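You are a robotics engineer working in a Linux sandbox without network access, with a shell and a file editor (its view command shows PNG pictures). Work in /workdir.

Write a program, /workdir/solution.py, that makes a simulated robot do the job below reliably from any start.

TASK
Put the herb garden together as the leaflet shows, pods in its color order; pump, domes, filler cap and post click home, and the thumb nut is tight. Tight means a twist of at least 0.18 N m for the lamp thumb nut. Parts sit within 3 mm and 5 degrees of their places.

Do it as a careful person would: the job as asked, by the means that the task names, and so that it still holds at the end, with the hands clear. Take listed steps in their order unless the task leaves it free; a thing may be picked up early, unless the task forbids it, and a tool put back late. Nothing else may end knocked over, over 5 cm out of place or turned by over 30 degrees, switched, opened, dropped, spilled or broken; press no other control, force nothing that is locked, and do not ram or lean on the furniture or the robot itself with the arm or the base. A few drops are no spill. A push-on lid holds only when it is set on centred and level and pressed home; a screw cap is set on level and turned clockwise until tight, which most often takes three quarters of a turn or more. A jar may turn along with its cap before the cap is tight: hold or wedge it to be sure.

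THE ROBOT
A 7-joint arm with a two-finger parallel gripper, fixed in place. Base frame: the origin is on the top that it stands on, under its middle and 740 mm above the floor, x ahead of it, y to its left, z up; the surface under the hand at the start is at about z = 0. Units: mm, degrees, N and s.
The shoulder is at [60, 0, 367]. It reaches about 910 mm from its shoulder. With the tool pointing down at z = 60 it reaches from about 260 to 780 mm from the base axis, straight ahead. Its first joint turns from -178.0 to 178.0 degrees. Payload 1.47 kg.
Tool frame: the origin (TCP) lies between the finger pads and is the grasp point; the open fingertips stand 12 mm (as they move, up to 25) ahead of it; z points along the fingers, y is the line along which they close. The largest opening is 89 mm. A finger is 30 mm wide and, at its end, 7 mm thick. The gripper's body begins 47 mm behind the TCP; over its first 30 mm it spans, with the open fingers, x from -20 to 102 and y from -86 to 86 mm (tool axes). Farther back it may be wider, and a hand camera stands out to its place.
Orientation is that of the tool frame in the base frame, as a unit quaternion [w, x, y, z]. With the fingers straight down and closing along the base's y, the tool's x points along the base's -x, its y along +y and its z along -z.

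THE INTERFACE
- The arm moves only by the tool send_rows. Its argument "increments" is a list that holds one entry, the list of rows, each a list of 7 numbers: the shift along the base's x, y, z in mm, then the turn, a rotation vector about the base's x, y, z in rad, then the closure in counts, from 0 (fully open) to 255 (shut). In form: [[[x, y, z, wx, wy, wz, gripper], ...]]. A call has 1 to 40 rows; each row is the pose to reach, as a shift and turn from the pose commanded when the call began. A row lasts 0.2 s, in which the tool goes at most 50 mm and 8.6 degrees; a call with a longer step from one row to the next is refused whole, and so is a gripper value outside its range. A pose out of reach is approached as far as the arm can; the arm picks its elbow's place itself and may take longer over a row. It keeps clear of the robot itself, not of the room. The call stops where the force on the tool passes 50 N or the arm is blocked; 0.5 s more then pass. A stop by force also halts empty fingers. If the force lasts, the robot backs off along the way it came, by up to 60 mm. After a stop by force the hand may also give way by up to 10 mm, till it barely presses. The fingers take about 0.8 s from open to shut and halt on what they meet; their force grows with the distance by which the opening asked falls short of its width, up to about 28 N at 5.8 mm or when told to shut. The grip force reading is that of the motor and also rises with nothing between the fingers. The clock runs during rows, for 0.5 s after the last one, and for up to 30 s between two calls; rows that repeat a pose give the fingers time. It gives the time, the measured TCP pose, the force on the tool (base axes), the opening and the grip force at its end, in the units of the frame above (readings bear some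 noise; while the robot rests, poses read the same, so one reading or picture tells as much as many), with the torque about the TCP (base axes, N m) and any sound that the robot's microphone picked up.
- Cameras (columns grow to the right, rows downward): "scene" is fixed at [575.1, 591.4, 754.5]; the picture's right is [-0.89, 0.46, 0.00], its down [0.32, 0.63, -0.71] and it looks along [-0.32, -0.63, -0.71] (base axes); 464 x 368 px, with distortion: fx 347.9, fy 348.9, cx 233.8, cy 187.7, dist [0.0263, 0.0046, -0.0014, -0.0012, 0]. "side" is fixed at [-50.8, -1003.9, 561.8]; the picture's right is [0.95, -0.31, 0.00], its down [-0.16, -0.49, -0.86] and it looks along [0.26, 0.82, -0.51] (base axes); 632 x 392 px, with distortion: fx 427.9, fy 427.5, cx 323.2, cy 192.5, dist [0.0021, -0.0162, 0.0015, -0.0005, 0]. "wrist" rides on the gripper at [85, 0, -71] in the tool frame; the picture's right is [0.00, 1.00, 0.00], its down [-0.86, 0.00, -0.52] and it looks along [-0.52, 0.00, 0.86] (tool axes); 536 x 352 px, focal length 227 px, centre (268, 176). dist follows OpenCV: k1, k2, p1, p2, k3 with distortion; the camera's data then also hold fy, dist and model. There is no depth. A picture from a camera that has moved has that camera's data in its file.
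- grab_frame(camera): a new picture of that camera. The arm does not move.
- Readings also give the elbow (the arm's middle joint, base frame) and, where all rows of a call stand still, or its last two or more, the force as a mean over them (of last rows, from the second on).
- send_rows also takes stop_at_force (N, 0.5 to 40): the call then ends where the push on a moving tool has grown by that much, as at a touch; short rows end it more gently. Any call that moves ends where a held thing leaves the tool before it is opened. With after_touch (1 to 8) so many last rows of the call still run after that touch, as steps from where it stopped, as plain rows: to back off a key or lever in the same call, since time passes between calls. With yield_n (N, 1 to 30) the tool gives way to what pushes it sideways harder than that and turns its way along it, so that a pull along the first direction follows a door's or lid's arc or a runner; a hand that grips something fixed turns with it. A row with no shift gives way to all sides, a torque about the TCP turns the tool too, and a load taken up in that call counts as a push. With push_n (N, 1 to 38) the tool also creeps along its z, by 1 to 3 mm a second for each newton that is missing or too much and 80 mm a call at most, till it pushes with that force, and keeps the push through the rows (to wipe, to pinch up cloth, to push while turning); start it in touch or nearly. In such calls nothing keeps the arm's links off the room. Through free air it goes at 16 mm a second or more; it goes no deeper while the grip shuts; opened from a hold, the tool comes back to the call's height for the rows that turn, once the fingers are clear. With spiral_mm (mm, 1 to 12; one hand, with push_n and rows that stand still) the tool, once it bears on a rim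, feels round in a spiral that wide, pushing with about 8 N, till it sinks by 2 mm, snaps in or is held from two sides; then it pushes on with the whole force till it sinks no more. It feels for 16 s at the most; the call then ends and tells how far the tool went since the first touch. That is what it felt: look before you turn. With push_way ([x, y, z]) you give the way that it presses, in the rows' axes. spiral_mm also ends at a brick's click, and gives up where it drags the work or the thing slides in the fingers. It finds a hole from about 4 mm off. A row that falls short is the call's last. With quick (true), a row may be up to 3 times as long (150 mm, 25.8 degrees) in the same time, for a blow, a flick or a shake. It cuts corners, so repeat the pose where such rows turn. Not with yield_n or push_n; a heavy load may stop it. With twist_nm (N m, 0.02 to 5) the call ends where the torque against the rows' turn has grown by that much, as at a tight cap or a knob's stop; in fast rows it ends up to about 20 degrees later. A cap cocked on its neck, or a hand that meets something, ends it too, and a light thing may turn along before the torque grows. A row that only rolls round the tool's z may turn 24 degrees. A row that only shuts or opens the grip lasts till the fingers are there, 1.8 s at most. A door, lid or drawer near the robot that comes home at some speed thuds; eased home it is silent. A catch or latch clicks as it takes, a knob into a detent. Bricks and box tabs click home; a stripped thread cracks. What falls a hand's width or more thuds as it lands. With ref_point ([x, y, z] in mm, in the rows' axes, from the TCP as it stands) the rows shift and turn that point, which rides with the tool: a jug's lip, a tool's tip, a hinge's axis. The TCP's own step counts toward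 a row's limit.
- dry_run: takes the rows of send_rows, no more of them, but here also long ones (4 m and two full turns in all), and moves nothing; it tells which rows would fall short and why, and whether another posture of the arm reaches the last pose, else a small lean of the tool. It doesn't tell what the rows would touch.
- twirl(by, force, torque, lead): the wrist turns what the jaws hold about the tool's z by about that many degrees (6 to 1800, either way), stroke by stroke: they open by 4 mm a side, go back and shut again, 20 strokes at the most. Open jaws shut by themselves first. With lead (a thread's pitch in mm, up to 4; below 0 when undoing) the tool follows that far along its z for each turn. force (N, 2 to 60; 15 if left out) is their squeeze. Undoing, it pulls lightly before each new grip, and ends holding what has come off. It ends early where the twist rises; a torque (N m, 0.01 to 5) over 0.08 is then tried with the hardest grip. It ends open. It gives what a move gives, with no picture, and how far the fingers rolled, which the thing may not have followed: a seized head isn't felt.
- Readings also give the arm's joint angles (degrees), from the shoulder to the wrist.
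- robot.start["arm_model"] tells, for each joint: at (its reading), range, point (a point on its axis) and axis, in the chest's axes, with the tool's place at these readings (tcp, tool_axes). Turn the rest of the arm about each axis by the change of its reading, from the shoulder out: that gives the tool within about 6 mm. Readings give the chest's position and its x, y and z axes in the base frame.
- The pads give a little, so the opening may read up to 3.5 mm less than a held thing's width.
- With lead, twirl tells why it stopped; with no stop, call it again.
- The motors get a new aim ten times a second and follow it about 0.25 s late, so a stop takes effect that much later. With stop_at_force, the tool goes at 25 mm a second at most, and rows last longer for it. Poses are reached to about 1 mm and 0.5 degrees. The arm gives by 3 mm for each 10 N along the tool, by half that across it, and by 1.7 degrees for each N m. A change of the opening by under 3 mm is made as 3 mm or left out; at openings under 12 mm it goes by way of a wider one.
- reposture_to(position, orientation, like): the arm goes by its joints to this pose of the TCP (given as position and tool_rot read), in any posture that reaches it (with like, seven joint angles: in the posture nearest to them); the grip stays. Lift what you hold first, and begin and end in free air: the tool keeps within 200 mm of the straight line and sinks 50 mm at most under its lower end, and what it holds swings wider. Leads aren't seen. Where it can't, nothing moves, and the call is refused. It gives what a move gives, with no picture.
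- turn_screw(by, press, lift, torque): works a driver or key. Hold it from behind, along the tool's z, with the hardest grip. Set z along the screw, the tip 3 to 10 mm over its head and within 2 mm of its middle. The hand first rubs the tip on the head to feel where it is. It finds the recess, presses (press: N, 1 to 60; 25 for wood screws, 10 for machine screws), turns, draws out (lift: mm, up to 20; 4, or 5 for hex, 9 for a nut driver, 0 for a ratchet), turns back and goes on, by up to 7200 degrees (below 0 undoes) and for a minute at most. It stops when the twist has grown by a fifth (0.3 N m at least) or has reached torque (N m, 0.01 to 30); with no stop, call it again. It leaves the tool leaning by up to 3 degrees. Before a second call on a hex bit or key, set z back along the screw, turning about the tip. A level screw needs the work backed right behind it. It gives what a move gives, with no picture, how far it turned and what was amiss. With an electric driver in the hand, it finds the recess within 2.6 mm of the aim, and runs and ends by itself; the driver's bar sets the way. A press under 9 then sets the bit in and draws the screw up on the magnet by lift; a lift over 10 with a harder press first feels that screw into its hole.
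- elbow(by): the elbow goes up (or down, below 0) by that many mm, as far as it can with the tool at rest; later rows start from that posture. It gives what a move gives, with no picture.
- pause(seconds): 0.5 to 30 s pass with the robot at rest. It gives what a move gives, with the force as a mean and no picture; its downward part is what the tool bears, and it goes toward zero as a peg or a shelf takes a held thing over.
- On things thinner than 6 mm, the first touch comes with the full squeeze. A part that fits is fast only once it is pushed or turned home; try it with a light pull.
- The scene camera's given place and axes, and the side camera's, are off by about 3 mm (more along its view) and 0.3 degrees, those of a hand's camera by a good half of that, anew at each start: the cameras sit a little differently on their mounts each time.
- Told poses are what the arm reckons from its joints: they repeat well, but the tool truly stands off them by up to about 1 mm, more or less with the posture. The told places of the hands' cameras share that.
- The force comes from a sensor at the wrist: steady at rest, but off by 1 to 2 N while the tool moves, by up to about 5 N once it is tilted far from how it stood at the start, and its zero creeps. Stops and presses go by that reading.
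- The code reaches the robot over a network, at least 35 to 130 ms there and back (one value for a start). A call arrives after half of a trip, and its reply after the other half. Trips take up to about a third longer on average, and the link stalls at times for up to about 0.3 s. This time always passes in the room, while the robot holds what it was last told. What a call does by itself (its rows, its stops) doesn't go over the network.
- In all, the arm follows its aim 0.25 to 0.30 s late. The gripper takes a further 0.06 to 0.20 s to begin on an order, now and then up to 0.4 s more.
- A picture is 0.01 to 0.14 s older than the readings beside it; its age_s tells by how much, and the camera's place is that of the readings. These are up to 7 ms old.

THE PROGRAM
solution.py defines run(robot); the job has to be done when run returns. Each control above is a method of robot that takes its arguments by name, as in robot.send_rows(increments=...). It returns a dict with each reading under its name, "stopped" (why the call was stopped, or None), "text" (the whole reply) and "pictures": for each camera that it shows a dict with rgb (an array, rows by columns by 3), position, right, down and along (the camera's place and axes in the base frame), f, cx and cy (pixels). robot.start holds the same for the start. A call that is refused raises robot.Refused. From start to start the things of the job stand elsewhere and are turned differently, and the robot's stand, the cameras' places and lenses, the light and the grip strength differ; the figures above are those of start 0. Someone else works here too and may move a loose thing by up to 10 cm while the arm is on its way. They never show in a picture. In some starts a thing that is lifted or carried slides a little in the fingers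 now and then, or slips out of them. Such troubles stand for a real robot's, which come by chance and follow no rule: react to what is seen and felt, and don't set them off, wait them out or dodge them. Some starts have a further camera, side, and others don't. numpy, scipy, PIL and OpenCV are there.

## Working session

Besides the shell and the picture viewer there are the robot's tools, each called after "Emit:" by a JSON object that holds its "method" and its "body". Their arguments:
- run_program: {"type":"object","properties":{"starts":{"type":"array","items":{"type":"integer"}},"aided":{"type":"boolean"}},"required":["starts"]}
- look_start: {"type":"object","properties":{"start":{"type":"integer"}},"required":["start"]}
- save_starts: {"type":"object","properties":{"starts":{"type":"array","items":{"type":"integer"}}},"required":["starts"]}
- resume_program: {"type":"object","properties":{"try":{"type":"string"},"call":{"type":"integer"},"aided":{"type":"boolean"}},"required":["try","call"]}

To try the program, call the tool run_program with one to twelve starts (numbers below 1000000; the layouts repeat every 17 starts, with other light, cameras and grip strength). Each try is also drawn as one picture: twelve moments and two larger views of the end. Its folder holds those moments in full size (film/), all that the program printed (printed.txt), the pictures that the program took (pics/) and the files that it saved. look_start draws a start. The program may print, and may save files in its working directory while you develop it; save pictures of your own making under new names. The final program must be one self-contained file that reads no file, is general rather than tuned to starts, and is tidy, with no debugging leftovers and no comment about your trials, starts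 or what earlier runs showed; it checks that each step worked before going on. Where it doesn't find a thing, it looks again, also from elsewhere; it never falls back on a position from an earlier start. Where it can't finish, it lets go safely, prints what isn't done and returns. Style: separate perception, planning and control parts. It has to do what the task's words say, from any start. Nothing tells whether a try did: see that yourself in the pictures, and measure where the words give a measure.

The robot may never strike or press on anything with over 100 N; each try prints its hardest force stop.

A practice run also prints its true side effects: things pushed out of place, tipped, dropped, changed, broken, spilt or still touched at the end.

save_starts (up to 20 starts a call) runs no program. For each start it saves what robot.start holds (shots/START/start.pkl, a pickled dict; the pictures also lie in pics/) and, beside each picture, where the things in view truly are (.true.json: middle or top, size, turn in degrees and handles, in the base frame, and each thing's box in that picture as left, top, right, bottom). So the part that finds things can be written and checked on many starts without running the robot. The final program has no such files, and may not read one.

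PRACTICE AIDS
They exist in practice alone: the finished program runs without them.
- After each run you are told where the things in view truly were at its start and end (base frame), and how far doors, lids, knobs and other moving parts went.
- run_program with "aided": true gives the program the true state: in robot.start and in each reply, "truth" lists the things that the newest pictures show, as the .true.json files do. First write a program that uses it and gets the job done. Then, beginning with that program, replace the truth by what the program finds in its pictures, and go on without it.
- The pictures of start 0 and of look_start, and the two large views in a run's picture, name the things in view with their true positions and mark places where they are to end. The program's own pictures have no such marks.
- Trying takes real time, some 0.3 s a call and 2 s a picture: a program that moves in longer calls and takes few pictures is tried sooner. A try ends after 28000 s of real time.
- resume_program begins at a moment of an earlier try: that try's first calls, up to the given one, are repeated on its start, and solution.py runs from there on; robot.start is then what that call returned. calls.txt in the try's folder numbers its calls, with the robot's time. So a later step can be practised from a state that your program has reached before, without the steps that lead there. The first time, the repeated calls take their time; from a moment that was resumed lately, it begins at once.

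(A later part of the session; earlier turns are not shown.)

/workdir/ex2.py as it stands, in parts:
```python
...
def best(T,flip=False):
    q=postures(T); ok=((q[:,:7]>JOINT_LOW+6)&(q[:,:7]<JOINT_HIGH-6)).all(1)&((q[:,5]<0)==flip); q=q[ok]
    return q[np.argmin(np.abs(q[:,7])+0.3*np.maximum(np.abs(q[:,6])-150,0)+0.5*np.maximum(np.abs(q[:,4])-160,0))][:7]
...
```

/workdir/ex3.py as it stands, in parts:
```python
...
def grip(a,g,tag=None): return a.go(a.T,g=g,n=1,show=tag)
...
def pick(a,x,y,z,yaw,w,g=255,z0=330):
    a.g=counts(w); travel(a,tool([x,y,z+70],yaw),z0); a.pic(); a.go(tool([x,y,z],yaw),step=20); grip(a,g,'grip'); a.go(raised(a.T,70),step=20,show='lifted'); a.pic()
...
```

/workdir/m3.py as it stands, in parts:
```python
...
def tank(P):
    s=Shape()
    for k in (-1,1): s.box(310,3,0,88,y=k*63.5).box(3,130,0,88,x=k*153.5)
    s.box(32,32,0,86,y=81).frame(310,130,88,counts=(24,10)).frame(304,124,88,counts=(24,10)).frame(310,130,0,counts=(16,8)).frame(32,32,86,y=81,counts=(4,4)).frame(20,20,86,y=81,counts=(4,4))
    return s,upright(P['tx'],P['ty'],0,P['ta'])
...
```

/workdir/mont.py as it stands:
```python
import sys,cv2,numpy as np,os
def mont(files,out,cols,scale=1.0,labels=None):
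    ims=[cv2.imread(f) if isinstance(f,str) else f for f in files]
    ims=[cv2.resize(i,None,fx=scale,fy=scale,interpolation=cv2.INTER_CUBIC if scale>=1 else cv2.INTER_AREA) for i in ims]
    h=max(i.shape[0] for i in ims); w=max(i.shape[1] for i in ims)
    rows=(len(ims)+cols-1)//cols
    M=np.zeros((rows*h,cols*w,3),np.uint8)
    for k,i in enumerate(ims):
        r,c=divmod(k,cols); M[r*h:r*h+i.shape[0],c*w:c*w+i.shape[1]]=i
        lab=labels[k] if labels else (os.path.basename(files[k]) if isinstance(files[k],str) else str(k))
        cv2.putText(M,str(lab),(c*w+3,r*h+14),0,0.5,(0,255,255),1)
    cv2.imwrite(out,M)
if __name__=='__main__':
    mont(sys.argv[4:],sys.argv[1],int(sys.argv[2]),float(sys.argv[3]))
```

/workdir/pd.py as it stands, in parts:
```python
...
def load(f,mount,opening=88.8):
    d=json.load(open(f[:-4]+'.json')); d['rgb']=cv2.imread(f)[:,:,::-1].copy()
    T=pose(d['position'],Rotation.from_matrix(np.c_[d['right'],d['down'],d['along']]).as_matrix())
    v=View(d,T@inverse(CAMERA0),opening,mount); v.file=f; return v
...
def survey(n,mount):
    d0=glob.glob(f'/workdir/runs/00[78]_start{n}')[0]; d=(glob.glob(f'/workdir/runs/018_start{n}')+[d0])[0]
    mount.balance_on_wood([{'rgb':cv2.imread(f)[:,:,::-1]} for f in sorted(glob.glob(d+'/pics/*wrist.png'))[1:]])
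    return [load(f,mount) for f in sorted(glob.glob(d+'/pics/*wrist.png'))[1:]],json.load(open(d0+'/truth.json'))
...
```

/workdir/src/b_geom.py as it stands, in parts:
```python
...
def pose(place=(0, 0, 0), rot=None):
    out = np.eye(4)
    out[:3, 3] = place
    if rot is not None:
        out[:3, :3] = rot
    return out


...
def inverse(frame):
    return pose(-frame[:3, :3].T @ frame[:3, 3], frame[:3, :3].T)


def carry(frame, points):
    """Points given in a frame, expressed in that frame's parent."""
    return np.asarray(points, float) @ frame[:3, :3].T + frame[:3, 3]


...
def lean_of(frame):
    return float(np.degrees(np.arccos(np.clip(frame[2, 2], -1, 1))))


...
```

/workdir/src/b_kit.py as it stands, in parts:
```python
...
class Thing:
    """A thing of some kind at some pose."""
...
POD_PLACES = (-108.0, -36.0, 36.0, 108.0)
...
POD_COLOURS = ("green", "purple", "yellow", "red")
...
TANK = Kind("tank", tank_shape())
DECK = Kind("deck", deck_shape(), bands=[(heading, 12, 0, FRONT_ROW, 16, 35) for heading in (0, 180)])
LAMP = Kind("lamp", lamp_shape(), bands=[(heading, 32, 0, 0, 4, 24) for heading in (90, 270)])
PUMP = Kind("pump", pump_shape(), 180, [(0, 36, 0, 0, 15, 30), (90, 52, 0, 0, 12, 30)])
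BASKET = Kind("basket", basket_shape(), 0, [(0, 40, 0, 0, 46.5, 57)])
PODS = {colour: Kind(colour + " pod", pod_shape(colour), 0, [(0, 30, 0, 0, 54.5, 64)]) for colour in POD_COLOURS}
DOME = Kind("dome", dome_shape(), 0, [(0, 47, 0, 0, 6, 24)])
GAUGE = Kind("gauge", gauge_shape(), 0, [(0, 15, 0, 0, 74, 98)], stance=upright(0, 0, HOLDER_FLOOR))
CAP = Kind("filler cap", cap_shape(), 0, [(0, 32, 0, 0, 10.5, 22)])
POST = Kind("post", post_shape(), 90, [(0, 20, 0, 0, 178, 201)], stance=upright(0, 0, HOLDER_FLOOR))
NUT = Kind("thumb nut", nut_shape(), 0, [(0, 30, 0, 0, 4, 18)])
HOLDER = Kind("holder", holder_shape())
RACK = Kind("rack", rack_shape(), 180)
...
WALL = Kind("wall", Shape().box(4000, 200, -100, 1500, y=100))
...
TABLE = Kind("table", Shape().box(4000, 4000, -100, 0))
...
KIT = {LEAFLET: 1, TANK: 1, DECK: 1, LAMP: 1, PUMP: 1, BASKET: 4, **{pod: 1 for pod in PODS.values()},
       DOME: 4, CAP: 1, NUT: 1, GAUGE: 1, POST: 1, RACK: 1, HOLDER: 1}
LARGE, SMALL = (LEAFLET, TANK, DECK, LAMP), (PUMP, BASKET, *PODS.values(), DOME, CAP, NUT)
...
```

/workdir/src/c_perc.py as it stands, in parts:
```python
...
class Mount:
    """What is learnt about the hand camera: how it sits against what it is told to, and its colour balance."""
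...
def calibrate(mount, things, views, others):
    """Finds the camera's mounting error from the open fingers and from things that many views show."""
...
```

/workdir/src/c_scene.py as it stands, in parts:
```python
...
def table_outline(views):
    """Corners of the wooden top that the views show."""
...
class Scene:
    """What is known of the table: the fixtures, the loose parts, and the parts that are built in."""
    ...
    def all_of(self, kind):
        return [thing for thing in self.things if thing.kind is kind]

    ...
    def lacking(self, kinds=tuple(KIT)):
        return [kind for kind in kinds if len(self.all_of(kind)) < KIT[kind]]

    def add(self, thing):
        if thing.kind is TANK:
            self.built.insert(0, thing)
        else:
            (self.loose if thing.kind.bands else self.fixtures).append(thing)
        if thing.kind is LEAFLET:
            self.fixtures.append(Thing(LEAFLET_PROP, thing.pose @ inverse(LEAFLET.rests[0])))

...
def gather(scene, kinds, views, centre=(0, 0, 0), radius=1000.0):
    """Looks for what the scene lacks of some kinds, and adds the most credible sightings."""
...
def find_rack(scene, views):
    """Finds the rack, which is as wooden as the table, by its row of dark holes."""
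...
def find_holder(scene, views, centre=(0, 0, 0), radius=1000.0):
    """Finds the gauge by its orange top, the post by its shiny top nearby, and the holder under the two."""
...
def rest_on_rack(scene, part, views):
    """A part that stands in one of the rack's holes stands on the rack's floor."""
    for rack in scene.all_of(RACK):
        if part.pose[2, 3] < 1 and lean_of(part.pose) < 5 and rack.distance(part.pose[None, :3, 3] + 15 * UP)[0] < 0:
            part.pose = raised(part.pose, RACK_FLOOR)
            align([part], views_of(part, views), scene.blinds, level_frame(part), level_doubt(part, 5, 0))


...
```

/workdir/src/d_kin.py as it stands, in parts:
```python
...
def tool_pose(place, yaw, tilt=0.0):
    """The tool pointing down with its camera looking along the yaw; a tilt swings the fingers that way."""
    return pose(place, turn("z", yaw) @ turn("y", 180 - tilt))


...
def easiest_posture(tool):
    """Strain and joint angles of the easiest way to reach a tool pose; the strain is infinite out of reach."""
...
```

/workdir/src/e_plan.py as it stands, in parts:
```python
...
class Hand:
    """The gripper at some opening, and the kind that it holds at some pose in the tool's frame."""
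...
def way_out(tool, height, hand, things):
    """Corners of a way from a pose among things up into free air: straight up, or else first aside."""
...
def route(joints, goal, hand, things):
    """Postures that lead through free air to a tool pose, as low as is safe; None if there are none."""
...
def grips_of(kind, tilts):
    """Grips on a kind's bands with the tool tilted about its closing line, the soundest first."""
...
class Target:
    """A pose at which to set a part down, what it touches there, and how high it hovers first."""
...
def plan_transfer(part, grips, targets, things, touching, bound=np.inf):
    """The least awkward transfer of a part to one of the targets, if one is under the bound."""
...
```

```bash
cd /workdir && cat src/e_plan.py x_survey.py pd.py t2.py build.py
```

```text
# ---- Keeping clear ----------------------------------------------------------

def gap(a, b, limit):
    """Distance between two things, as far as it is below the limit; below 0 where they overlap."""
    if np.linalg.norm(a.middle - b.middle) > a.kind.radius + b.kind.radius + limit:
        return limit
    for one, other in ((a, b), (b, a)):
        if one.kind.radius < 400:
            points = carry(inverse(other.pose) @ one.pose, one.kind.skin)
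            points = points[((points > other.kind.low - limit) & (points < other.kind.high + limit)).all(axis=1)]
            if len(points):
                limit = max(min(limit, other.kind.shape.distance(points).min()), -3.0)
    return limit


class Hand:
    """The gripper at some opening, and the kind that it holds at some pose in the tool's frame."""

    def __init__(self, opening, kind=None, in_hand=None):
        self.opening, self.kind, self.in_hand = opening, kind, in_hand

    def gaps(self, tool, things, limit):
        """How far the gripper (first row) and what it holds (second row) are from each of the things."""
        bodies = [Thing(gripper_kind(round(self.opening)), tool)]
        if self.kind:
            bodies.append(Thing(self.kind, tool @ self.in_hand))
        return np.array([[gap(body, thing, limit) for thing in things] for body in bodies])


def arm_gap(joints, things, limit=45.0):
    """Distance of the arm from the things, as far as it is below the limit."""
    middles, radii = arm_balls(joints)
    for thing in things:
        points = carry(inverse(thing.pose), middles)
        beyond = np.maximum(thing.kind.low - points, points - thing.kind.high).max(axis=1)
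        if (beyond - radii).min() < limit:
            limit = min(limit, (thing.kind.shape.distance(points) - radii).min())
    return limit


def strain_at(tool, opening, things, touching=()):
    """How awkward a pose is for the arm and the empty gripper; it may come very near to what it is touching."""
    strain, joints = easiest_posture(tool)
    if np.isfinite(strain):
        gaps = Hand(opening).gaps(tool, things, 16)[0]
        close = np.array([thing in touching for thing in things])
        strain += squeeze(gaps[close] - 0.3, 1e-6).sum() + 2 * squeeze(gaps[~close] - 3, 13).sum()
    if np.isfinite(strain):
        strain += squeeze(arm_gap(joints, things) - 5, 35)
    return float(strain)


def between(start, goal, step, degrees=7.0):
    """Poses along the straight way from one pose to another, without the first."""
    shift, spin = goal[:3, 3] - start[:3, 3], rotvec(goal[:3, :3] @ start[:3, :3].T)
    count = int(max(np.linalg.norm(shift) / step, np.degrees(np.linalg.norm(spin)) / degrees)) + 1
    return [pose(start[:3, 3] + share * shift, cv2.Rodrigues(share * spin)[0] @ start[:3, :3])
            for share in np.arange(1, count + 1) / count]


def leaves_freely(corners, hand, things):
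    """Whether a way that begins among things comes no nearer to any of them than it must."""
    first = hand.gaps(corners[0], things, 5)
    needed = np.where(first < -2, -np.inf, np.minimum(first - 0.8, 4))
    for start, goal in zip(corners, corners[1:]):
        strain, joints = easiest_posture(goal)
        if not np.isfinite(strain) or arm_gap(joints, things) < 5:
            return False
        if any((hand.gaps(tool, things, 5) < needed).any() for tool in between(start, goal, 12)):
            return False
    return True


def way_out(tool, height, hand, things):
    """Corners of a way from a pose among things up into free air: straight up, or else first aside."""
    ways = [[height * UP], [-height * tool[:3, 2] / max(-tool[2, 2], 0.6)]]
    for slide, lift, heading in itertools.product((40, 90), (14, 32), range(0, 360, 30)):
        aside = slide * turn("z", heading)[:, 0]
        ways.append([lift * UP, lift * UP + aside, height * UP + aside])
    for way in ways:
        corners = [tool] + [shifted(tool, offset) for offset in way]
        if leaves_freely(corners, hand, things) and hand.gaps(corners[-1], things, 10).min() > 6:
            return corners[1:]
    return None


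# ---- Routes through free air ------------------------------------------------

def to_polar(tool, roll):
    """A tool pose as bearing, range, height, twist and two leans about the arm's base; the twist lies near the roll."""
    x, y, z = tool[:3, 3] - SHOULDER * (1, 1, 0)
    bearing = np.degrees(np.arctan2(y, x))
    local = turn("z", -bearing) @ tool[:3, :3]
    lean = unit(np.cross(-UP, local[:, 2])) * np.arccos(np.clip(-local[2, 2], -1, 1))
    level = cv2.Rodrigues(-lean)[0] @ local
    twist = roll + wrap(-np.degrees(np.arctan2(level[1, 0], level[0, 0])) - roll)
    return np.array([bearing, np.hypot(x, y), z, twist, *np.degrees(lean[:2])])


def from_polar(polar):
    bearing, radius, z, twist, *lean = polar
    local = nudge((radius, 0, z, *lean, 0)) @ tool_pose((0, 0, 0), 180 - twist)
    return upright(SHOULDER[0], SHOULDER[1], 0, bearing) @ local


def posture_near(polar):
    """Joint angles for a polar pose, moved in or out as little as is needed to reach it with ease."""
    for shift in (0, -25, 25, -50, 50, -90, 90, -140):
        strain, joints = easiest_posture(from_polar(polar + (0, shift, 0, 0, 0, 0)))
        if strain < 1.5:
            return joints
    return None


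def joint_line(start, goal):
    """Postures along the straight way between two, without the first."""
    levers = np.array([600, 600, 300, 400, 200, 200, 200])
    count = int(np.linalg.norm(np.radians(goal - start) * levers) / 25) + 1
    return [start + (goal - start) * k / count for k in range(1, count + 1)]


def detours(first, last):
    """Polar poses to pass between two ends, ever higher and wider round the arm's column."""
    low = min(first[2], last[2])
    options = itertools.product(range(0, int(max(540 - low, 1)), 40), (0, 70, 150), (None, 0, 1))
    for climb, bulge, turning in sorted(options, key=lambda o: o[0] + o[1] + 60 * (o[2] is not None)):
        above = [np.r_[end[:2], max(end[2], low + climb), end[3:]] for end in (first, last)]
        out = [np.r_[end[0], max(end[1], min(end[1] + bulge, 480)), end[2:]] for end in above]
        across = list(out)
        if turning is not None:
            across.insert(1, np.r_[out[turning][:3], out[1 - turning][3:]])
        corners = [first, above[0], *across, above[1], last]
        vias = [a + (b - a) * share for a, b in zip(corners, corners[1:]) if np.abs(b - a).max() > 8
                for share in span(0, 1, 75 / max(abs(b[0] - a[0]), 1))[1:]]
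        yield vias[:-1]


def route(joints, goal, hand, things):
    """Postures that lead through free air to a tool pose, as low as is safe; None if there are none."""
    strain, final = easiest_posture(goal)
    if not np.isfinite(strain):
        return None
    start = forward(joints)[3]
    ends = [(tool[:3, 3], hand.gaps(tool, things, 25).min(), arm_gap(angles, things))
            for tool, angles in ((start, joints), (goal, final))]

    def shortfall(stations, worst):
        """By how much a route falls short of the room that it should have; gives up beyond the worst."""
        passed = [angles for a, b in zip([joints, *stations], stations) for angles in joint_line(a, b)]
        short = 0.0
        for angles in passed[3::4] + passed[1::4] + passed[::2]:
            tool = forward(angles)[3]
            wanted = min(22, *(room - 1.5 + 0.15 * np.linalg.norm(tool[:3, 3] - place) for place, room, _ in ends))
            room = hand.gaps(tool, things, 25).min()
            if room < min(wanted, 5) or arm_gap(angles, things) < min(8, ends[0][2] - 2, ends[1][2] - 2):
                return np.inf
            short = max(short, wanted - room)
            if short >= worst:
                break
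        return short

    best, worst = None, np.inf
    for number, vias in enumerate(detours(to_polar(start, joints[6]), to_polar(goal, final[6]))):
        stations = [*map(posture_near, vias), final]
        short = shortfall(stations, worst) if all(angles is not None for angles in stations) else np.inf
        if short < worst:
            best, worst = stations, short
        if worst <= max(0, number - 30) / 6:
            break
    return best


# ---- Grips ------------------------------------------------------------------

FULL_OPENING = 88.0


class Grip:
    """A way to hold a kind: the tool's pose in the kind's frame, the width between the jaws, and its drawback."""

    def __init__(self, frame, width, drawback):
        self.frame, self.width, self.drawback = frame, width, drawback
        self.wide, self.loose = min(width + 16, FULL_OPENING), width + 8


@functools.lru_cache(maxsize=None)
def grips_of(kind, tilts):
    """Grips on a kind's bands with the tool tilted about its closing line, the soundest first."""
    grips = []
    for (heading, width, x, y, low, high), tilt in itertools.product(kind.bands, tilts):
        half, tip = (high - low) / 2, fingertip(width)
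        band = np.c_[np.full(21, x), np.full(21, y), np.linspace(low, high, 21)]
        depths = np.arange(max(half, 12 if abs(tilt) >= 40 else 0), -half, -2.5)[:5]
        for side, depth in itertools.product((0, -7, 7) if abs(tilt) > 5 else (0,), depths):
            frame = tool_pose(band[10], heading, tilt) @ pose((-side, 0, depth - tip))
            on_pad = carry(inverse(frame), band)
            share = np.mean((np.abs(on_pad[:, 0]) < 13) & (on_pad[:, 2] < tip + 0.1))
            jaws = Thing(gripper_kind(width + 2), frame)
            if 2 * half * share >= 5 and gap(jaws, Thing(kind, np.eye(4)), 2) > 0.5:
                grips.append(Grip(frame, width, 2.5 * (1 - share) ** 2 + (tilt / 30) ** 2 + abs(side) / 40))
    return sorted(grips, key=lambda grip: grip.drawback)


class Stop:
    """A tool pose among things, as one of a thing's like poses gives it, with the way out from there."""

    def __init__(self, strain, spin, tool):
        self.strain, self.spin, self.tool = strain, spin, tool
        self.way_out = self.way_in = None


def stops_at(frame, kind, hold, openings, things, touching, bound=np.inf):
    """Stops for a tool pose (hold) in the frame of a kind, turned in all ways that leave it the same; best first."""
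    tools = [(spin, frame @ spin @ hold) for spin in kind.spins()]
    ranked = sorted(((easiest_posture(tool)[0], spin, tool) for spin, tool in tools if tool[2, 2] < -0.45),
                    key=lambda entry: entry[0])
    stops = []
    for strain, spin, tool in ranked:
        if strain < bound:
            strain = strain_at(tool, openings[0], things, touching)
        for opening in openings[1:] if strain < bound else ():
            strain = max(strain, strain_at(tool, opening, things, touching))
        if strain < bound:
            stops.append(Stop(strain, spin, tool))
    return sorted(stops, key=lambda stop: stop.strain)


def plan_pick(part, grip, things, touching, bound=np.inf):
    """The best stop for taking a part with a grip, with its ways in and out; None if there is none."""
    others = [thing for thing in things if thing is not part]
    stops = stops_at(part.pose, part.kind, grip.frame, (grip.wide, grip.width), others, touching, bound)
    for stop in stops[:4]:
        stop.way_in = way_out(stop.tool, 65, Hand(grip.wide), things)
        load = Hand(grip.width, part.kind, inverse(grip.frame))
        stop.way_out = stop.way_in and way_out(stop.tool, 80, load, others)
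        if stop.way_out:
            stop.strain += 0.3 * (len(stop.way_in) - 1)
            return stop
    return None


def plan_put(kind, hold, grip, target, things, bound=np.inf):
    """The best stop for setting a held kind down at a target; None if there is none."""
    for stop in stops_at(target.pose, kind, hold, (grip.loose, grip.width), things, target.touching, bound)[:4]:
        stop.way_in = [raised(stop.tool, target.hover)]
        load = Hand(grip.width, kind, inverse(hold))
        loaded = [thing for thing in things if thing not in target.touching]
        if leaves_freely([stop.tool, *stop.way_in], load, loaded):
            stop.way_out = way_out(stop.tool, 60, Hand(grip.loose), [*things, Thing(kind, target.pose)])
            if stop.way_out:
                return stop
    return None


class Target:
    """A pose at which to set a part down, what it touches there, and how high it hovers first."""

    def __init__(self, frame, touching, hover):
        self.pose, self.touching, self.hover = frame, touching, hover


class Transfer:
    """How to bring a part to a target in one grip."""

    def __init__(self, grip, pick, target, put):
        self.grip, self.pick, self.target, self.put = grip, pick, target, put
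        self.strain = grip.drawback + pick.strain + put.strain


def plan_transfer(part, grips, targets, things, touching, bound=np.inf):
    """The least awkward transfer of a part to one of the targets, if one is under the bound."""
    best, others = None, [thing for thing in things if thing is not part]
    for grip in grips:
        if grip.drawback >= bound:
            break
        pick = plan_pick(part, grip, things, touching, bound - grip.drawback)
        for target in targets if pick else ():
            put = plan_put(part.kind, grip.frame, grip, target, others, bound - grip.drawback - pick.strain)
            if put:
                best = Transfer(grip, pick, target, put)
                bound = best.strain - 0.15
    return best


# ---- Views ------------------------------------------------------------------

CAMERA_PLACE = np.array([85.0, 0.0, -71.0])
CLEAR_SIGHT = unit(np.array([-0.3, 0.0, 0.95]))     # a line of sight that passes the fingers, in the tool's frame
LOOK_DOWN = -21.0                                   # the tilt at which that line is about plumb


def viewing_pose(point, distance, yaw, tilt):
    """The tool pose from which the camera sees a point at a distance."""
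    return tool_pose(point, yaw, tilt) @ pose(-CAMERA_PLACE - distance * CLEAR_SIGHT)


def survey_ring(radius, height, bearings, side):
    """Tool poses that look down on a circle round the arm, with the camera turned to one side."""
    return [viewing_pose(SHOULDER * (1, 1, 0) + radius * turn("z", bearing)[:, 0], height, bearing + side, LOOK_DOWN)
            for bearing in bearings]


def plan_view(point, distance, things, yaws, tilts, subject=()):
    """The easiest pose from which a point is in clear sight; None if there is none."""
    best, bound = None, np.inf
    for extra, tilt, yaw in itertools.product((0, 50, 110), tilts, yaws):
        drawback = extra / 100 + abs(tilt - tilts[0]) / 40
        tool = viewing_pose(point, distance + extra, yaw, tilt)
        strain, joints = easiest_posture(tool)
        if strain + drawback >= bound or arm_gap(joints, things) < 20:
            continue
        hidden = any(thing.hides(np.array([point]), carry(tool, CAMERA_PLACE), 6)[0]
                     for thing in things if thing not in subject and thing.distance(np.array([point]))[0] > 8)
        if strain + drawback + 2 * hidden < bound and Hand(FULL_OPENING).gaps(tool, things, 30).min() > 25:
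            best, bound = tool, strain + drawback + 2 * hidden
    return best
import pickle
def run(robot):
    arm=Arm(robot); things=[Thing(TABLE,np.eye(4)),Thing(STAND,np.eye(4))]; log=[]
    def go(tool):
        path=route(arm.tool,arm.joints[6],tool,Hand(89),things)
        ok=path is not None and arm.follow(path)
        log.append('%s %s %s'%(ok,(arm.joints-easiest_posture(tool)[1]).round(),arm.stopped)); return ok
    arm.glide(raised(arm.tool,max(390-arm.tool[2,3],1)),40)
    ring=survey_ring(390,450,np.linspace(-115,85,9),90)
    if arm.tool[1,3]>0: ring=ring[::-1]
    try: arm.reposture(ring[0])
    except Trouble as e: print(e)
    pics=[]
    for tool in ring:
        if go(tool): pics.append(arm.picture())
    arm.mount.balance_on_wood([p[0] for p in pics])
    table=table_outline([View(*p,arm.mount) for p in pics])
    ring2=[t for t in survey_ring(600,410,np.linspace(-100,100,11),-90) if inside(table,t[None,:3,3],130)[0]]
    if arm.tool[1,3]>0: ring2=ring2[::-1]
    for tool in ring2:
        if go(tool): pics.append(arm.picture())
    open('log.txt','w').write('\n'.join(log)); print(len(pics),sum(l.startswith('False') for l in log))
"""dev helpers for the real perception"""
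import json,glob,os,time,sys
for f in [os.path.basename(f)[:-3] for f in sorted(glob.glob('/workdir/src/*.py'))]: exec(compile(open(f'/workdir/src/{f}.py').read(),f'/workdir/src/{f}.py','exec'))
from mont import mont
np.set_printoptions(precision=2,suppress=True,linewidth=170)
CAMERA0=pose([85,0,-71],np.array([[0,1,0],[-.8562,0,-.5167],[-.5167,0,.8562]]).T)
def load(f,mount,opening=88.8):
    d=json.load(open(f[:-4]+'.json')); d['rgb']=cv2.imread(f)[:,:,::-1].copy()
    T=pose(d['position'],Rotation.from_matrix(np.c_[d['right'],d['down'],d['along']]).as_matrix())
    v=View(d,T@inverse(CAMERA0),opening,mount); v.file=f; return v
def V(run,n,mount,opening=88.8): return load(glob.glob(f'/workdir/runs/{run:03d}_*/pics/{n:03d}_wrist.png')[0],mount,opening)
def survey(n,mount):
    d0=glob.glob(f'/workdir/runs/00[78]_start{n}')[0]; d=(glob.glob(f'/workdir/runs/018_start{n}')+[d0])[0]
    mount.balance_on_wood([{'rgb':cv2.imread(f)[:,:,::-1]} for f in sorted(glob.glob(d+'/pics/*wrist.png'))[1:]])
    return [load(f,mount) for f in sorted(glob.glob(d+'/pics/*wrist.png'))[1:]],json.load(open(d0+'/truth.json'))
def draw(view,things,others=(),size=None,scale=1.0):
    im=(view.rgb[:,:,::-1]*255).astype(np.uint8); E=[Edges(view,t,[*things,*others]) for t in things]
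    px=np.vstack([e.pixels for e in E]+[np.zeros((0,2))]); x0=y0=0
    w=nearest_marks(E,0.6)[1] if len(px) else []
    if size and len(px):
        x0,y0=np.maximum(px.min(0)-8,0).astype(int); x1,y1=(px.max(0)+8).astype(int); im=im[y0:y1,x0:x1]; scale=size/max(im.shape[:2])
    elif size: return np.zeros((10,10,3),np.uint8)
    im=cv2.resize(im,None,fx=scale,fy=scale,interpolation=cv2.INTER_CUBIC)
    for p,k in zip(px,w): cv2.circle(im,tuple(np.round(((p-(x0,y0)+.5)*scale-.5)*16).astype(int)),18,(0,255,0) if k>.4 else (0,0,255),-1,cv2.LINE_AA,4)
    return im
NAMES={'tank':TANK,'deck':DECK,'lamp':LAMP,'pump':PUMP,'basket':BASKET,'dome':DOME,'gauge':GAUGE,'basil':PODS['green'],'chive':PODS['purple'],'dill':PODS['yellow'],'thyme':PODS['red']}
def truth_of(T,kind): return [t for t in T if any(k in t['name'] and v is kind for k,v in NAMES.items())]
def ortho(views,z=0,res=3.0,lim=1000):
    line=np.arange(-lim,lim,res); X,Y=np.meshgrid(line,line[::-1]); P=np.stack([X,Y,0*X+z],-1)
    best=np.full(X.shape,1e9); out=np.zeros(X.shape+(3,),np.uint8)
    for v in views:
        i=v.index(P); d=np.where(v.open[i]&((P-v.eye)@v.camera[:3,2]>0),np.linalg.norm(P-v.eye,axis=-1),1e9); m=d<best
        out[m]=(v.rgb[i][...,::-1]*255).astype(np.uint8)[m]; best=np.minimum(best,d)
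    return out,lambda p:(int((p[0]+lim)/res),int((lim-p[1])/res))
ST=Thing(STAND,np.eye(4))
def from_truth(T,k):
    t=truth_of(T,k)[0]; return Thing(k,upright(*t['centre'][:2],0,t['yaw'])@pose((-k.middle[0],-k.middle[1],0)))
def calibrated(n):
    m=Mount(); views,T=survey(n,m); th=[from_truth(T,k) for k in (TANK,DECK,LAMP)]
    for t in th: align([t],views,[ST,*th],level_frame(t),level_doubt(t,3,1))
    calibrate(m,th,views,[ST,*th]); return m,views,T,th
def rectify(v,frame,x0,x1,y0,y1,s):
    X,Y=np.meshgrid(np.arange(x0,x1,1/s),np.arange(y1,y0,-1/s)); P=carry(frame,np.stack([X,Y,0*X],-1))
    return (np.clip(v.sample(v.rgb,v.project(P)),0,1)[...,::-1]*255*v.shows(P)[...,None]).astype(np.uint8)
exec(open('/workdir/pd.py').read())
def show(S,T,kinds):
    for k in kinds:
        tr=truth_of(T,k); s=''
        for x in S:
            if x.thing.kind is not k: continue
            p=x.thing.middle; e=min([np.hypot(*(p[:2]-t['centre'][:2])) for t in tr]+[999])
            s+=' |%s%s%.2f+%.2f'%('+' if x.thing in sc.things else ' ','*%.1f '%e if e<12 else '(%d,%d) '%tuple(p[:2]),x.match,x.fit.support)
        print('  %-8s'%k.name[:8],s)
V_='-v' in sys.argv
for n in [int(a) for a in sys.argv[1:] if a!='-v']:
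    m=Mount(); t0=time.time(); views,T=survey(n,m); sc=Scene(table_outline(views)); ts=[]
    S=gather(sc,LARGE,views); ts.append(time.time()-t0)
    calibrate(m,[t for k in (TANK,DECK,LAMP) for t in sc.all_of(k)],views,sc.blinds)
    hs=find_holder(sc,views); ts.append(time.time()-t0)
    S+=gather(sc,SMALL,views); ts.append(time.time()-t0); find_rack(sc,views); ts.append(time.time()-t0)
    bad=[]
    for t in T:
        ks=[v for k,v in NAMES.items() if k in t['name']]
        if ks:
            e=min([np.hypot(*(x.middle[:2]-t['centre'][:2]))+(abs(wrap(yaw_of(x.pose)-t['yaw'],ks[0].period)) if ks[0].period else 0) for x in sc.all_of(ks[0])]+[999])
            if e>3: bad.append((t['name'],round(e)))
    chosen={k.name[:5]:round(min(x.score for x in S if x.thing in sc.all_of(k)),2) for k in KIT if any(x.thing in sc.all_of(k) for x in S)}
    print(n,'lack',[k.name for k in sc.lacking()],'bad',bad,sc.first(LEAFLET) and read_order(views,sc.first(LEAFLET)),np.round(ts),'low',round(hs,2),{k:float(v) for k,v in chosen.items() if v<1.25})
    if V_: show(S,T,[k for k in KIT if k not in (RACK,HOLDER,POST,GAUGE)])
import sys,glob
parts=[f for f in sorted(glob.glob('/workdir/src/*.py')) if not (len(sys.argv)>1 and '/g_' in f and 'nojob' in sys.argv)]
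s=''.join(open(f).read() for f in parts)
for a in sys.argv[1:]:
    if a.endswith('.py'): s+='\n\n'+open(a).read()
open('/workdir/solution.py','w').write(s); print(len(s.split('\n')),'lines')
```

View /workdir/start0/pics/000_scene.png

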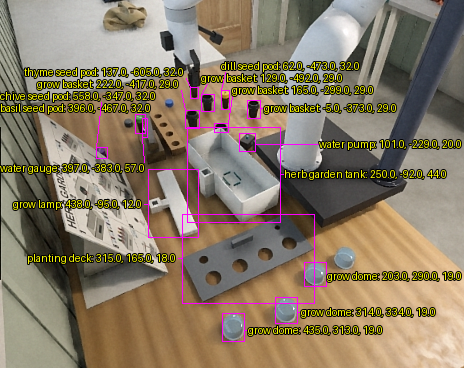

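```bash
cd /workdir && ls runs runs/017_start32 runs/018_start17 && cat runs/007_start17/truth.json | head -60 && cat ex3.py
```

```text
runs:
002_start0
003_start0
004_start0
005_start0
006_start0
007_start17
007_start18
007_start19
007_start20
007_start21
007_start22
008_start23
008_start24
008_start25
008_start26
008_start27
008_start28
008_start29
008_start30
008_start31
008_start32
008_start33
009_start32
010_start32
011_start32
012_start32
013_start32
014_start32
015_start32
016_start32
017_start32
018_start17
018_start18
018_start20
018_start21
018_start22
018_start25
018_start26
018_start27
018_start32

runs/017_start32:
calls.txt
film
film.png
pics
printed.txt
solution.py

runs/018_start17:
calls.txt
film
film.png
log.txt
pics
printed.txt
solution.py
[{"name": "herb garden tank", "centre": [250.0, -92.0, 44.0], "size": [310.0, 162.0, 88.0], "yaw": -84.0, "tilt": 0, "foot_top_z": [0.0, 88.0]}, {"name": "planting deck", "centre": [315.0, 165.0, 18.0], "size": [310.0, 130.0, 35.0], "yaw": 0.0, "tilt": 0, "foot_top_z": [0.0, 35.0]}, {"name": "grow basket", "centre": [-5.0, -373.0, 29.0], "size": [49.0, 49.0, 57.0], "yaw": -31.0, "tilt": 0, "foot_top_z": [0.0, 57.0]}, {"name": "basil seed pod", "centre": [396.0, -467.0, 32.0], "size": [30.0, 30.0, 64.0], "yaw": 131.0, "tilt": 0, "foot_top_z": [0.0, 64.0]}, {"name": "grow basket", "centre": [165.0, -299.0, 29.0], "size": [49.0, 49.0, 57.0], "yaw": -177.0, "tilt": 0, "foot_top_z": [0.0, 57.0]}, {"name": "chive seed pod", "centre": [558.0, -347.0, 32.0], "size": [30.0, 30.0, 64.0], "yaw": -111.0, "tilt": 0, "foot_top_z": [0.0, 64.0]}, {"name": "grow basket", "centre": [129.0, -492.0, 29.0], "size": [49.0, 49.0, 57.0], "yaw": -76.0, "tilt": 0, "foot_top_z": [0.0, 57.0]}, {"name": "dill seed pod", "centre": [62.0, -473.0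, 32.0], "size": [30.0, 30.0, 64.0], "yaw": 69.0, "tilt": 0, "foot_top_z": [0.0, 64.0]}, {"name": "grow basket", "centre": [222.0, -417.0, 29.0], "size": [49.0, 49.0, 57.0], "yaw": 53.0, "tilt": 0, "foot_top_z": [0.0, 57.0]}, {"name": "thyme seed pod", "centre": [137.0, -605.0, 32.0], "size": [30.0, 30.0, 64.0], "yaw": 112.0, "tilt": 0, "foot_top_z": [0.0, 64.0]}, {"name": "water gauge", "centre": [397.0, -383.0, 57.0], "size": [22.0, 22.0, 98.0], "yaw": -94.0, "tilt": 0, "foot_top_z": [8.0, 106.0]}, {"name": "grow lamp", "centre": [438.0, -95.0, 12.0], "size": [260.0, 99.0, 24.0], "yaw": -95.0, "tilt": 0, "foot_top_z": [0.0, 24.0]}, {"name": "water pump", "centre": [101.0, -229.0, 20.0], "size": [52.0, 36.0, 40.0], "yaw": -152.0, "tilt": 0, "foot_top_z": [0.0, 40.0]}, {"name": "grow dome", "centre": [203.0, 290.0, 19.0], "size": [47.0, 47.0, 38.0], "yaw": -69.0, "tilt": 0, "foot_top_z": [0.0, 38.0]}, {"name": "grow dome", "centre": [314.0, 334.0, 19.0], "size": [47.0, 47.0, 38.0], "yaw": -168.0, "tilt": 0, "foot_top_z": [0.0, 38.0]}, {"name": "grow dome", "centre": [435.0, 313.0, 19.0], "size": [47.0, 47.0, 38.0], "yaw": 102.0, "tilt": 0, "foot_top_z": [0.0, 38.0]}]exec(open('/workdir/ex2.py').read())
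SKIP=('chest','elbow','joints allow','tool_rot','joint angles','time')
def counts(w): return float(np.interp(w,[0,19.6,36.4,88.8],[255,200,150,0]))
def at(a,x,y,z,yaw,tilt=0): return tool([x,y,z],yaw,tilt)
def travel(a,T,z=330):
    if a.T[2,3]<z-1: a.go(raised(a.T,z-a.T[2,3]))
    a.rp(raised(T,max(z-T[2,3],0)))
    if T[2,3]<z: a.go(T)
def grip(a,g,tag=None): return a.go(a.T,g=g,n=1,show=tag)
def sync(a): a.T=told(a.last)
def look(a,target,dist,yaw,tilt,z=330):
    T=tool([0,0,0],yaw,tilt); along=T[:3,:3]@[-.30,0,.954]; T[:3,3]=np.array(target)-dist*along-T[:3,:3]@[85,0,-71]
    travel(a,T,z); a.pic()
TANK=upright(259.0,-200.6,0,-89.0)
def tk(x,y,z): return carry(TANK,[x,y,z])
def pick(a,x,y,z,yaw,w,g=255,z0=330):
    a.g=counts(w); travel(a,tool([x,y,z+70],yaw),z0); a.pic(); a.go(tool([x,y,z],yaw),step=20); grip(a,g,'grip'); a.go(raised(a.T,70),step=20,show='lifted'); a.pic()
def touch(a,dz,f=6,tag='touch'):
    r=a.go(raised(a.T,-dz),step=4,stop_at_force=f,show=tag); sync(a); return r
def push(a,n,rows=10,tag='push',**kw):
    r=a.r.send_rows(increments=[[[0,0,0,0,0,0,a.g]]*rows],push_n=n,**kw); a.last=r; a.show(tag,r); sync(a); return r
def resync(a,dz):
    r=a.r.send_rows(increments=[[[0,0,dz*k/4,0,0,0,a.g] for k in (1,2,3,4)]]); a.last=r; sync(a)
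def letgo(a,w,dz=70):
    r=a.r.send_rows(increments=[[[0,0,0,0,0,0,counts(w)]]]); a.g=counts(w); a.show('open',r); resync(a,dz)
```

```bash
cd /workdir && mkdir -p sc && cat > cache.py <<'EOF'
exec(open('/workdir/pd.py').read())
import pickle
for n in map(int,sys.argv[1:]):
    m=Mount(); views,T=survey(n,m); sc=Scene(table_outline(views))
    gather(sc,LARGE,views)
    calibrate(m,[t for k in (TANK,DECK,LAMP) for t in sc.all_of(k)],views,sc.blinds)
    find_holder(sc,views); gather(sc,SMALL,views); find_rack(sc,views)
    for p in sc.loose: rest_on_rack(sc,p,views)
    pickle.dump((sc.outline,[(t.kind.name,t.pose) for t in sc.things if t.kind in KIT]),open(f'sc/{n%17}.pkl','wb'))
    print(n,len(views),'lack',[k.name for k in sc.lacking()],[(p.kind.name,p.pose[2,3]) for p in sc.loose if p.pose[2,3]>1 and p.kind not in (GAUGE,POST)],flush=True)
EOF
export OMP_NUM_THREADS=1 OPENBLAS_NUM_THREADS=1
(python3 cache.py 17 18 19 20 21 22 23 24 25 > c1.log 2>&1 &) ; python3 cache.py 26 27 28 29 30 31 32 33 > c2.log 2>&1; sleep 45; cat c1.log c2.log
```

```text
17 12 lack [] []
18 14 lack [] []
19 8 lack [] []
20 14 lack [] []
21 13 lack [] []
22 13 lack [] []
23 8 lack [] []
24 8 lack [] []
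26 12 lack [] []
27 12 lack [] []
28 8 lack ['deck'] []
29 8 lack ['gauge', 'post', 'rack', 'holder'] []
30 8 lack ['gauge', 'post', 'holder'] []
31 8 lack ['gauge', 'post', 'rack', 'holder'] []
32 13 lack [] []
33 8 lack [] []
```

```bash
cd /workdir && cat c1.log | tail -1; cat >> pd.py <<'EOF'
import pickle
KINDS={k.name:k for k in KIT}
def scene_of(n):
    outline,things=pickle.load(open(f'/workdir/sc/{n%17}.pkl','rb')); sc=Scene(outline)
    for name,p in things: sc.add(Thing(KINDS[name],p))
    return sc
EOF
cat > p1.py <<'EOF'
exec(open('/workdir/pd.py').read())
STEPS=[(PUMP,(0,-5,11),92,()),(DECK,(0,0,79.5),30,(TANK,))]+[(BASKET,(x,22,50.5),60,(TANK,DECK)) for x in POD_PLACES]+[(PODS[c],(x,22,54),70,(TANK,DECK,BASKET)) for x,c in zip(POD_PLACES,POD_COLOURS)]+[(DOME,(x,22,95),40,(DECK,BASKET,*PODS.values())) for x in POD_PLACES]+[(GAUGE,(-108,-35,32),78,(TANK,DECK)),(CAP,(108,-35,83.6),40,(TANK,DECK)),(POST,(0,81,17.3),90,(TANK,)),(LAMP,(0,81,219),52,(POST,)),(NUT,(0,81,243),28,(POST,LAMP))]
TILTS=(0,12,-12,22,-22,32,-32)
for n in map(int,sys.argv[1:]):
    sc=scene_of(n); tank=sc.built[0]; out=[]; t0=time.time(); J=easiest_posture(tool_pose((400,0,350),90))[1]
    for kind,seat,hover,on in STEPS:
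        t1=time.time()
        target=Target(tank.pose@pose(seat),[t for t in sc.built if t.kind in on],hover); best=None; bp=None
        parts=[p for p in sc.loose if p.kind is kind]
        if not parts: out.append(kind.name[:4]+':none'); continue
        for p in parts:
            tr=plan_transfer(p,grips_of(kind,TILTS if kind is not NUT else (0,)),[target],sc.things,[sc.top]+sc.all_of(HOLDER)+sc.all_of(RACK),best.strain if best else np.inf)
            if tr: best,bp=tr,p
        if best is None: out.append(kind.name[:4]+':FAIL'); bp=parts[0]
        else:
            r1=route(J,best.pick.way_in[-1],Hand(best.grip.wide),sc.things)
            J1=easiest_posture(best.pick.way_out[-1])[1]
            r2=route(J1,best.put.way_in[-1],Hand(best.grip.width,kind,inverse(best.grip.frame)),[t for t in sc.things if t is not bp])
            J=easiest_posture(best.put.way_out[-1])[1]
            out.append('%s:%.1f/%d%s%s'%(kind.name[:4],best.strain,round(180-lean_of(best.grip.frame)),'' if r1 else ' NOROUTE1','' if r2 else ' NOROUTE2')+('' if time.time()-t1<10 else '[%ds]'%(time.time()-t1)))
        sc.loose.remove(bp); bp.pose=target.pose; sc.built.append(bp)
    print(n,round(time.time()-t0),' '.join(out),flush=True)
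EOF
export OMP_NUM_THREADS=1 OPENBLAS_NUM_THREADS=1; timeout 500 python3 p1.py 15 & timeout 500 python3 p1.py 0; wait
```

```text
25 12 lack [] [('purple pod', np.float64(5.000000121368873))]
15 30 pump:1.1/0 deck:0.8/12 bask:0.5/12 bask:0.3/12 bask:0.3/12 bask:0.9/12 gree:FAIL purp:0.8/12 yell:0.3/12 red :0.1/0 dome:0.4/12 dome:0.3/12 dome:0.2/12 dome:0.3/12 gaug:0.9/22 fill:0.3/0 post:0.0/0 lamp:0.7/0 thum:0.0/0
0 67 pump:2.9/22 deck:1.5/22 bask:1.2/22 bask:1.0/12 bask:0.6/12 bask:0.3/12 gree:1.2/22 purp:1.0/12 yell:0.5/12 red :0.4/0 dome:0.9/22[10s] dome:0.9/22 dome:0.6/12 dome:0.4/12 gaug:1.8/32 fill:0.6/12 post:0.3/0 lamp:1.3/0 thum:0.1/0
```

```bash
cd /workdir && export OMP_NUM_THREADS=1 OPENBLAS_NUM_THREADS=1; timeout 570 python3 p1.py 1 2 3 4 5 6 7 8 > o1.log 2>&1 & timeout 570 python3 p1.py 9 10 11 12 13 14 16 > o2.log 2>&1; wait; cat o1.log o2.log
```

```text
1 102 pump:1.3/0 deck:FAIL bask:0.3/12 bask:0.2/0 bask:0.4/12 bask:2.3/32 gree:FAIL purp:0.3/0 yell:1.1/22 red :0.3/12 dome:0.2/12 dome:0.2/12 dome:0.3/12 dome:0.5/12 gaug:0.6/12 fill:0.3/12 post:0.0/0 lamp:0.9/12 thum:0.0/0
2 21 pump:4.6/32 deck:0.8/12 bask:0.3/12 bask:0.1/0 bask:0.0/0 bask:0.0/0 gree:0.4/0 purp:0.4/0 yell:0.9/12 red :1.8/12 dome:0.2/12 dome:0.2/12 dome:0.3/12 dome:0.6/12 gaug:0.6/12 fill:0.0/0 post:0.0/0 lamp:0.7/12 thum:FAIL
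3 103 pump:1.2/0 deck:FAIL bask:0.7/12 bask:0.4/12 bask:0.3/12 bask:0.3/0 gree:0.6/12 purp:0.4/12 yell:0.3/0 red :0.3/12 dome:0.5/12 dome:0.3/12 dome:0.3/12 dome:0.1/0 gaug:1.0/22 fill:0.2/0 post:0.0/0 lamp:0.6/0 thum:0.1/0
4 35 pump:3.3/12 deck:1.0/22 bask:0.7/12 bask:0.5/12 bask:0.3/12 bask:0.3/12 gree:0.7/12 purp:0.5/12 yell:0.3/12 red :1.5/12 dome:0.6/12 dome:0.6/12 dome:0.4/12 dome:0.3/12 gaug:1.0/22 fill:0.6/12 post:0.0/0 lamp:1.4/12 thum:0.3/0
5 104 pump:2.0/0 deck:FAIL bask:0.3/12 bask:0.3/0 bask:0.3/12 bask:1.5/22 gree:0.4/12 purp:FAIL yell:0.1/0 red :0.3/0 dome:0.2/12 dome:0.2/12 dome:0.3/12 dome:0.5/12 gaug:0.6/12 fill:1.3/22 post:0.0/0 lamp:0.3/0 thum:0.6/0
6 37 pump:1.7/0 deck:0.7/22 bask:0.7/12 bask:0.4/12 bask:0.3/12 bask:0.4/12 gree:0.7/12 purp:0.4/12 yell:0.3/0 red :0.3/12 dome:0.6/12 dome:0.4/12 dome:0.4/12 dome:0.4/12 gaug:1.1/22 fill:0.4/0 post:0.0/0 lamp:0.9/0 thum:0.4/0
7 53 pump:1.7/12 deck:1.7/22[12s] bask:0.6/12 bask:0.5/12 bask:0.3/12 bask:1.1/12 gree:0.6/12 purp:0.5/12 yell:0.3/12 red :0.3/12 dome:0.5/12 dome:0.5/12 dome:0.4/12 dome:0.3/12 gaug:1.0/22 fill:0.4/12 post:0.0/0 lamp:1.5/12 thum:0.0/0
8 31 pump:2.5/0 deck:0.7/12 bask:0.4/12 bask:0.3/12 bask:0.2/0 bask:1.9/22 gree:0.9/22 purp:0.4/0 yell:1.7/22 red :0.4/12 dome:0.3/12 dome:0.2/12 dome:0.2/12 dome:0.3/12 gaug:0.7/22 fill:0.3/12 post:0.0/0 lamp:0.3/0 thum:0.4/0
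9 21 pump:1.1/0 deck:0.7/12 bask:0.3/12 bask:0.3/12 bask:0.3/12 bask:1.2/22 gree:0.3/0 purp:0.3/12 yell:0.3/12 red :0.4/12 dome:0.2/12 dome:0.2/12 dome:0.3/12 dome:0.3/12 gaug:0.2/12 fill:0.2/0 post:0.3/12 lamp:0.7/0 thum:0.4/0
10 30 pump:1.0/12 deck:0.6/12 bask:0.3/12 bask:0.3/12 bask:0.4/0 bask:0.4/12 gree:0.4/0 purp:0.3/12 yell:FAIL red :0.1/0 dome:0.2/12 dome:0.3/12 dome:0.4/12 dome:0.8/12 gaug:0.2/12 fill:0.5/12 post:0.2/12 lamp:1.7/12 thum:FAIL
11 23 pump:2.6/12 deck:none bask:0.5/12 bask:0.4/12 bask:0.4/0 bask:1.0/22 gree:0.5/12 purp:0.3/12 yell:0.4/0 red :0.1/0 dome:0.3/12 dome:0.4/12 dome:0.4/12 dome:0.7/12 gaug:0.8/22 fill:0.2/12 post:0.0/0 lamp:1.3/12 thum:FAIL
12 22 pump:1.5/0 deck:0.6/12 bask:0.8/12 bask:0.4/12 bask:0.3/12 bask:0.3/12 gree:0.9/12 purp:0.4/12 yell:0.2/0 red :0.0/0 dome:0.6/22 dome:0.3/12 dome:0.2/12 dome:0.3/12 gaug:none fill:0.2/0 post:none lamp:0.4/0 thum:FAIL
13 23 pump:1.5/12 deck:2.0/22 bask:0.3/12 bask:0.3/12 bask:0.3/12 bask:0.3/12 gree:0.3/12 purp:0.7/12 yell:0.3/12 red :0.3/12 dome:0.2/12 dome:0.4/12 dome:0.5/12 dome:0.5/12 gaug:none fill:0.9/22 post:none lamp:0.6/0 thum:0.2/0
14 20 pump:1.6/0 deck:1.0/12 bask:0.4/12 bask:0.4/0 bask:0.4/12 bask:1.5/22 gree:1.3/22 purp:0.3/0 yell:0.3/12 red :0.9/12 dome:0.2/12 dome:0.3/12 dome:0.3/12 dome:0.6/12 gaug:none fill:0.1/0 post:none lamp:0.2/0 thum:0.1/0
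16 52 pump:2.0/12 deck:2.0/22[15s] bask:0.6/12 bask:0.5/12 bask:0.5/12 bask:1.6/12 gree:0.6/12 purp:0.5/12 yell:0.4/12 red :0.3/0 dome:0.5/12 dome:0.6/12 dome:0.4/12 dome:0.2/12 gaug:0.9/22 fill:0.6/12 post:0.0/0 lamp:1.5/12 thum:0.6/0
```

```bash
cd /workdir && cat >> pd.py <<'EOF'
def topmap(sc,extra=(),res=2.6,size=520):
    im=np.full((size,size,3),255,np.uint8); f=lambda p:(int(size/2-(p[1])/res*1.0),int(size*0.62-p[0]/res))
    cv2.polylines(im,[np.array([f(p) for p in sc.outline])],True,(0,120,200))
    for r in (215,720): cv2.circle(im,f((60,0)),int(r/res),(200,200,200))
    for t in [*sc.things,*extra]:
        if t.kind in (TABLE,WALL): continue
        col=(0,0,255) if t in extra else (150,150,150) if t in sc.fixtures else (0,0,0)
        P=carry(t.pose,t.kind.skin)
        for p in P[P[:,2]<400]: cv2.circle(im,f(p),0,col)
        if t.kind.bands: cv2.putText(im,t.kind.name[:3],f(t.middle+(10,-22,0)),0,0.35,(255,0,0))
    return im
EOF
cat > p2.py <<'EOF'
exec(open('/workdir/pd.py').read())
ims=[]
for n in map(int,sys.argv[1:]):
    im=topmap(scene_of(n),res=3.2); cv2.putText(im,str(n),(5,20),0,0.7,(0,0,0)); ims.append(im)
cv2.imwrite('v/map.png',np.vstack([np.hstack(ims[i:i+3]) for i in range(0,len(ims),3)]))
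EOF
python3 p2.py 1 3 5 10 15 2
```

```text
(no output)
```

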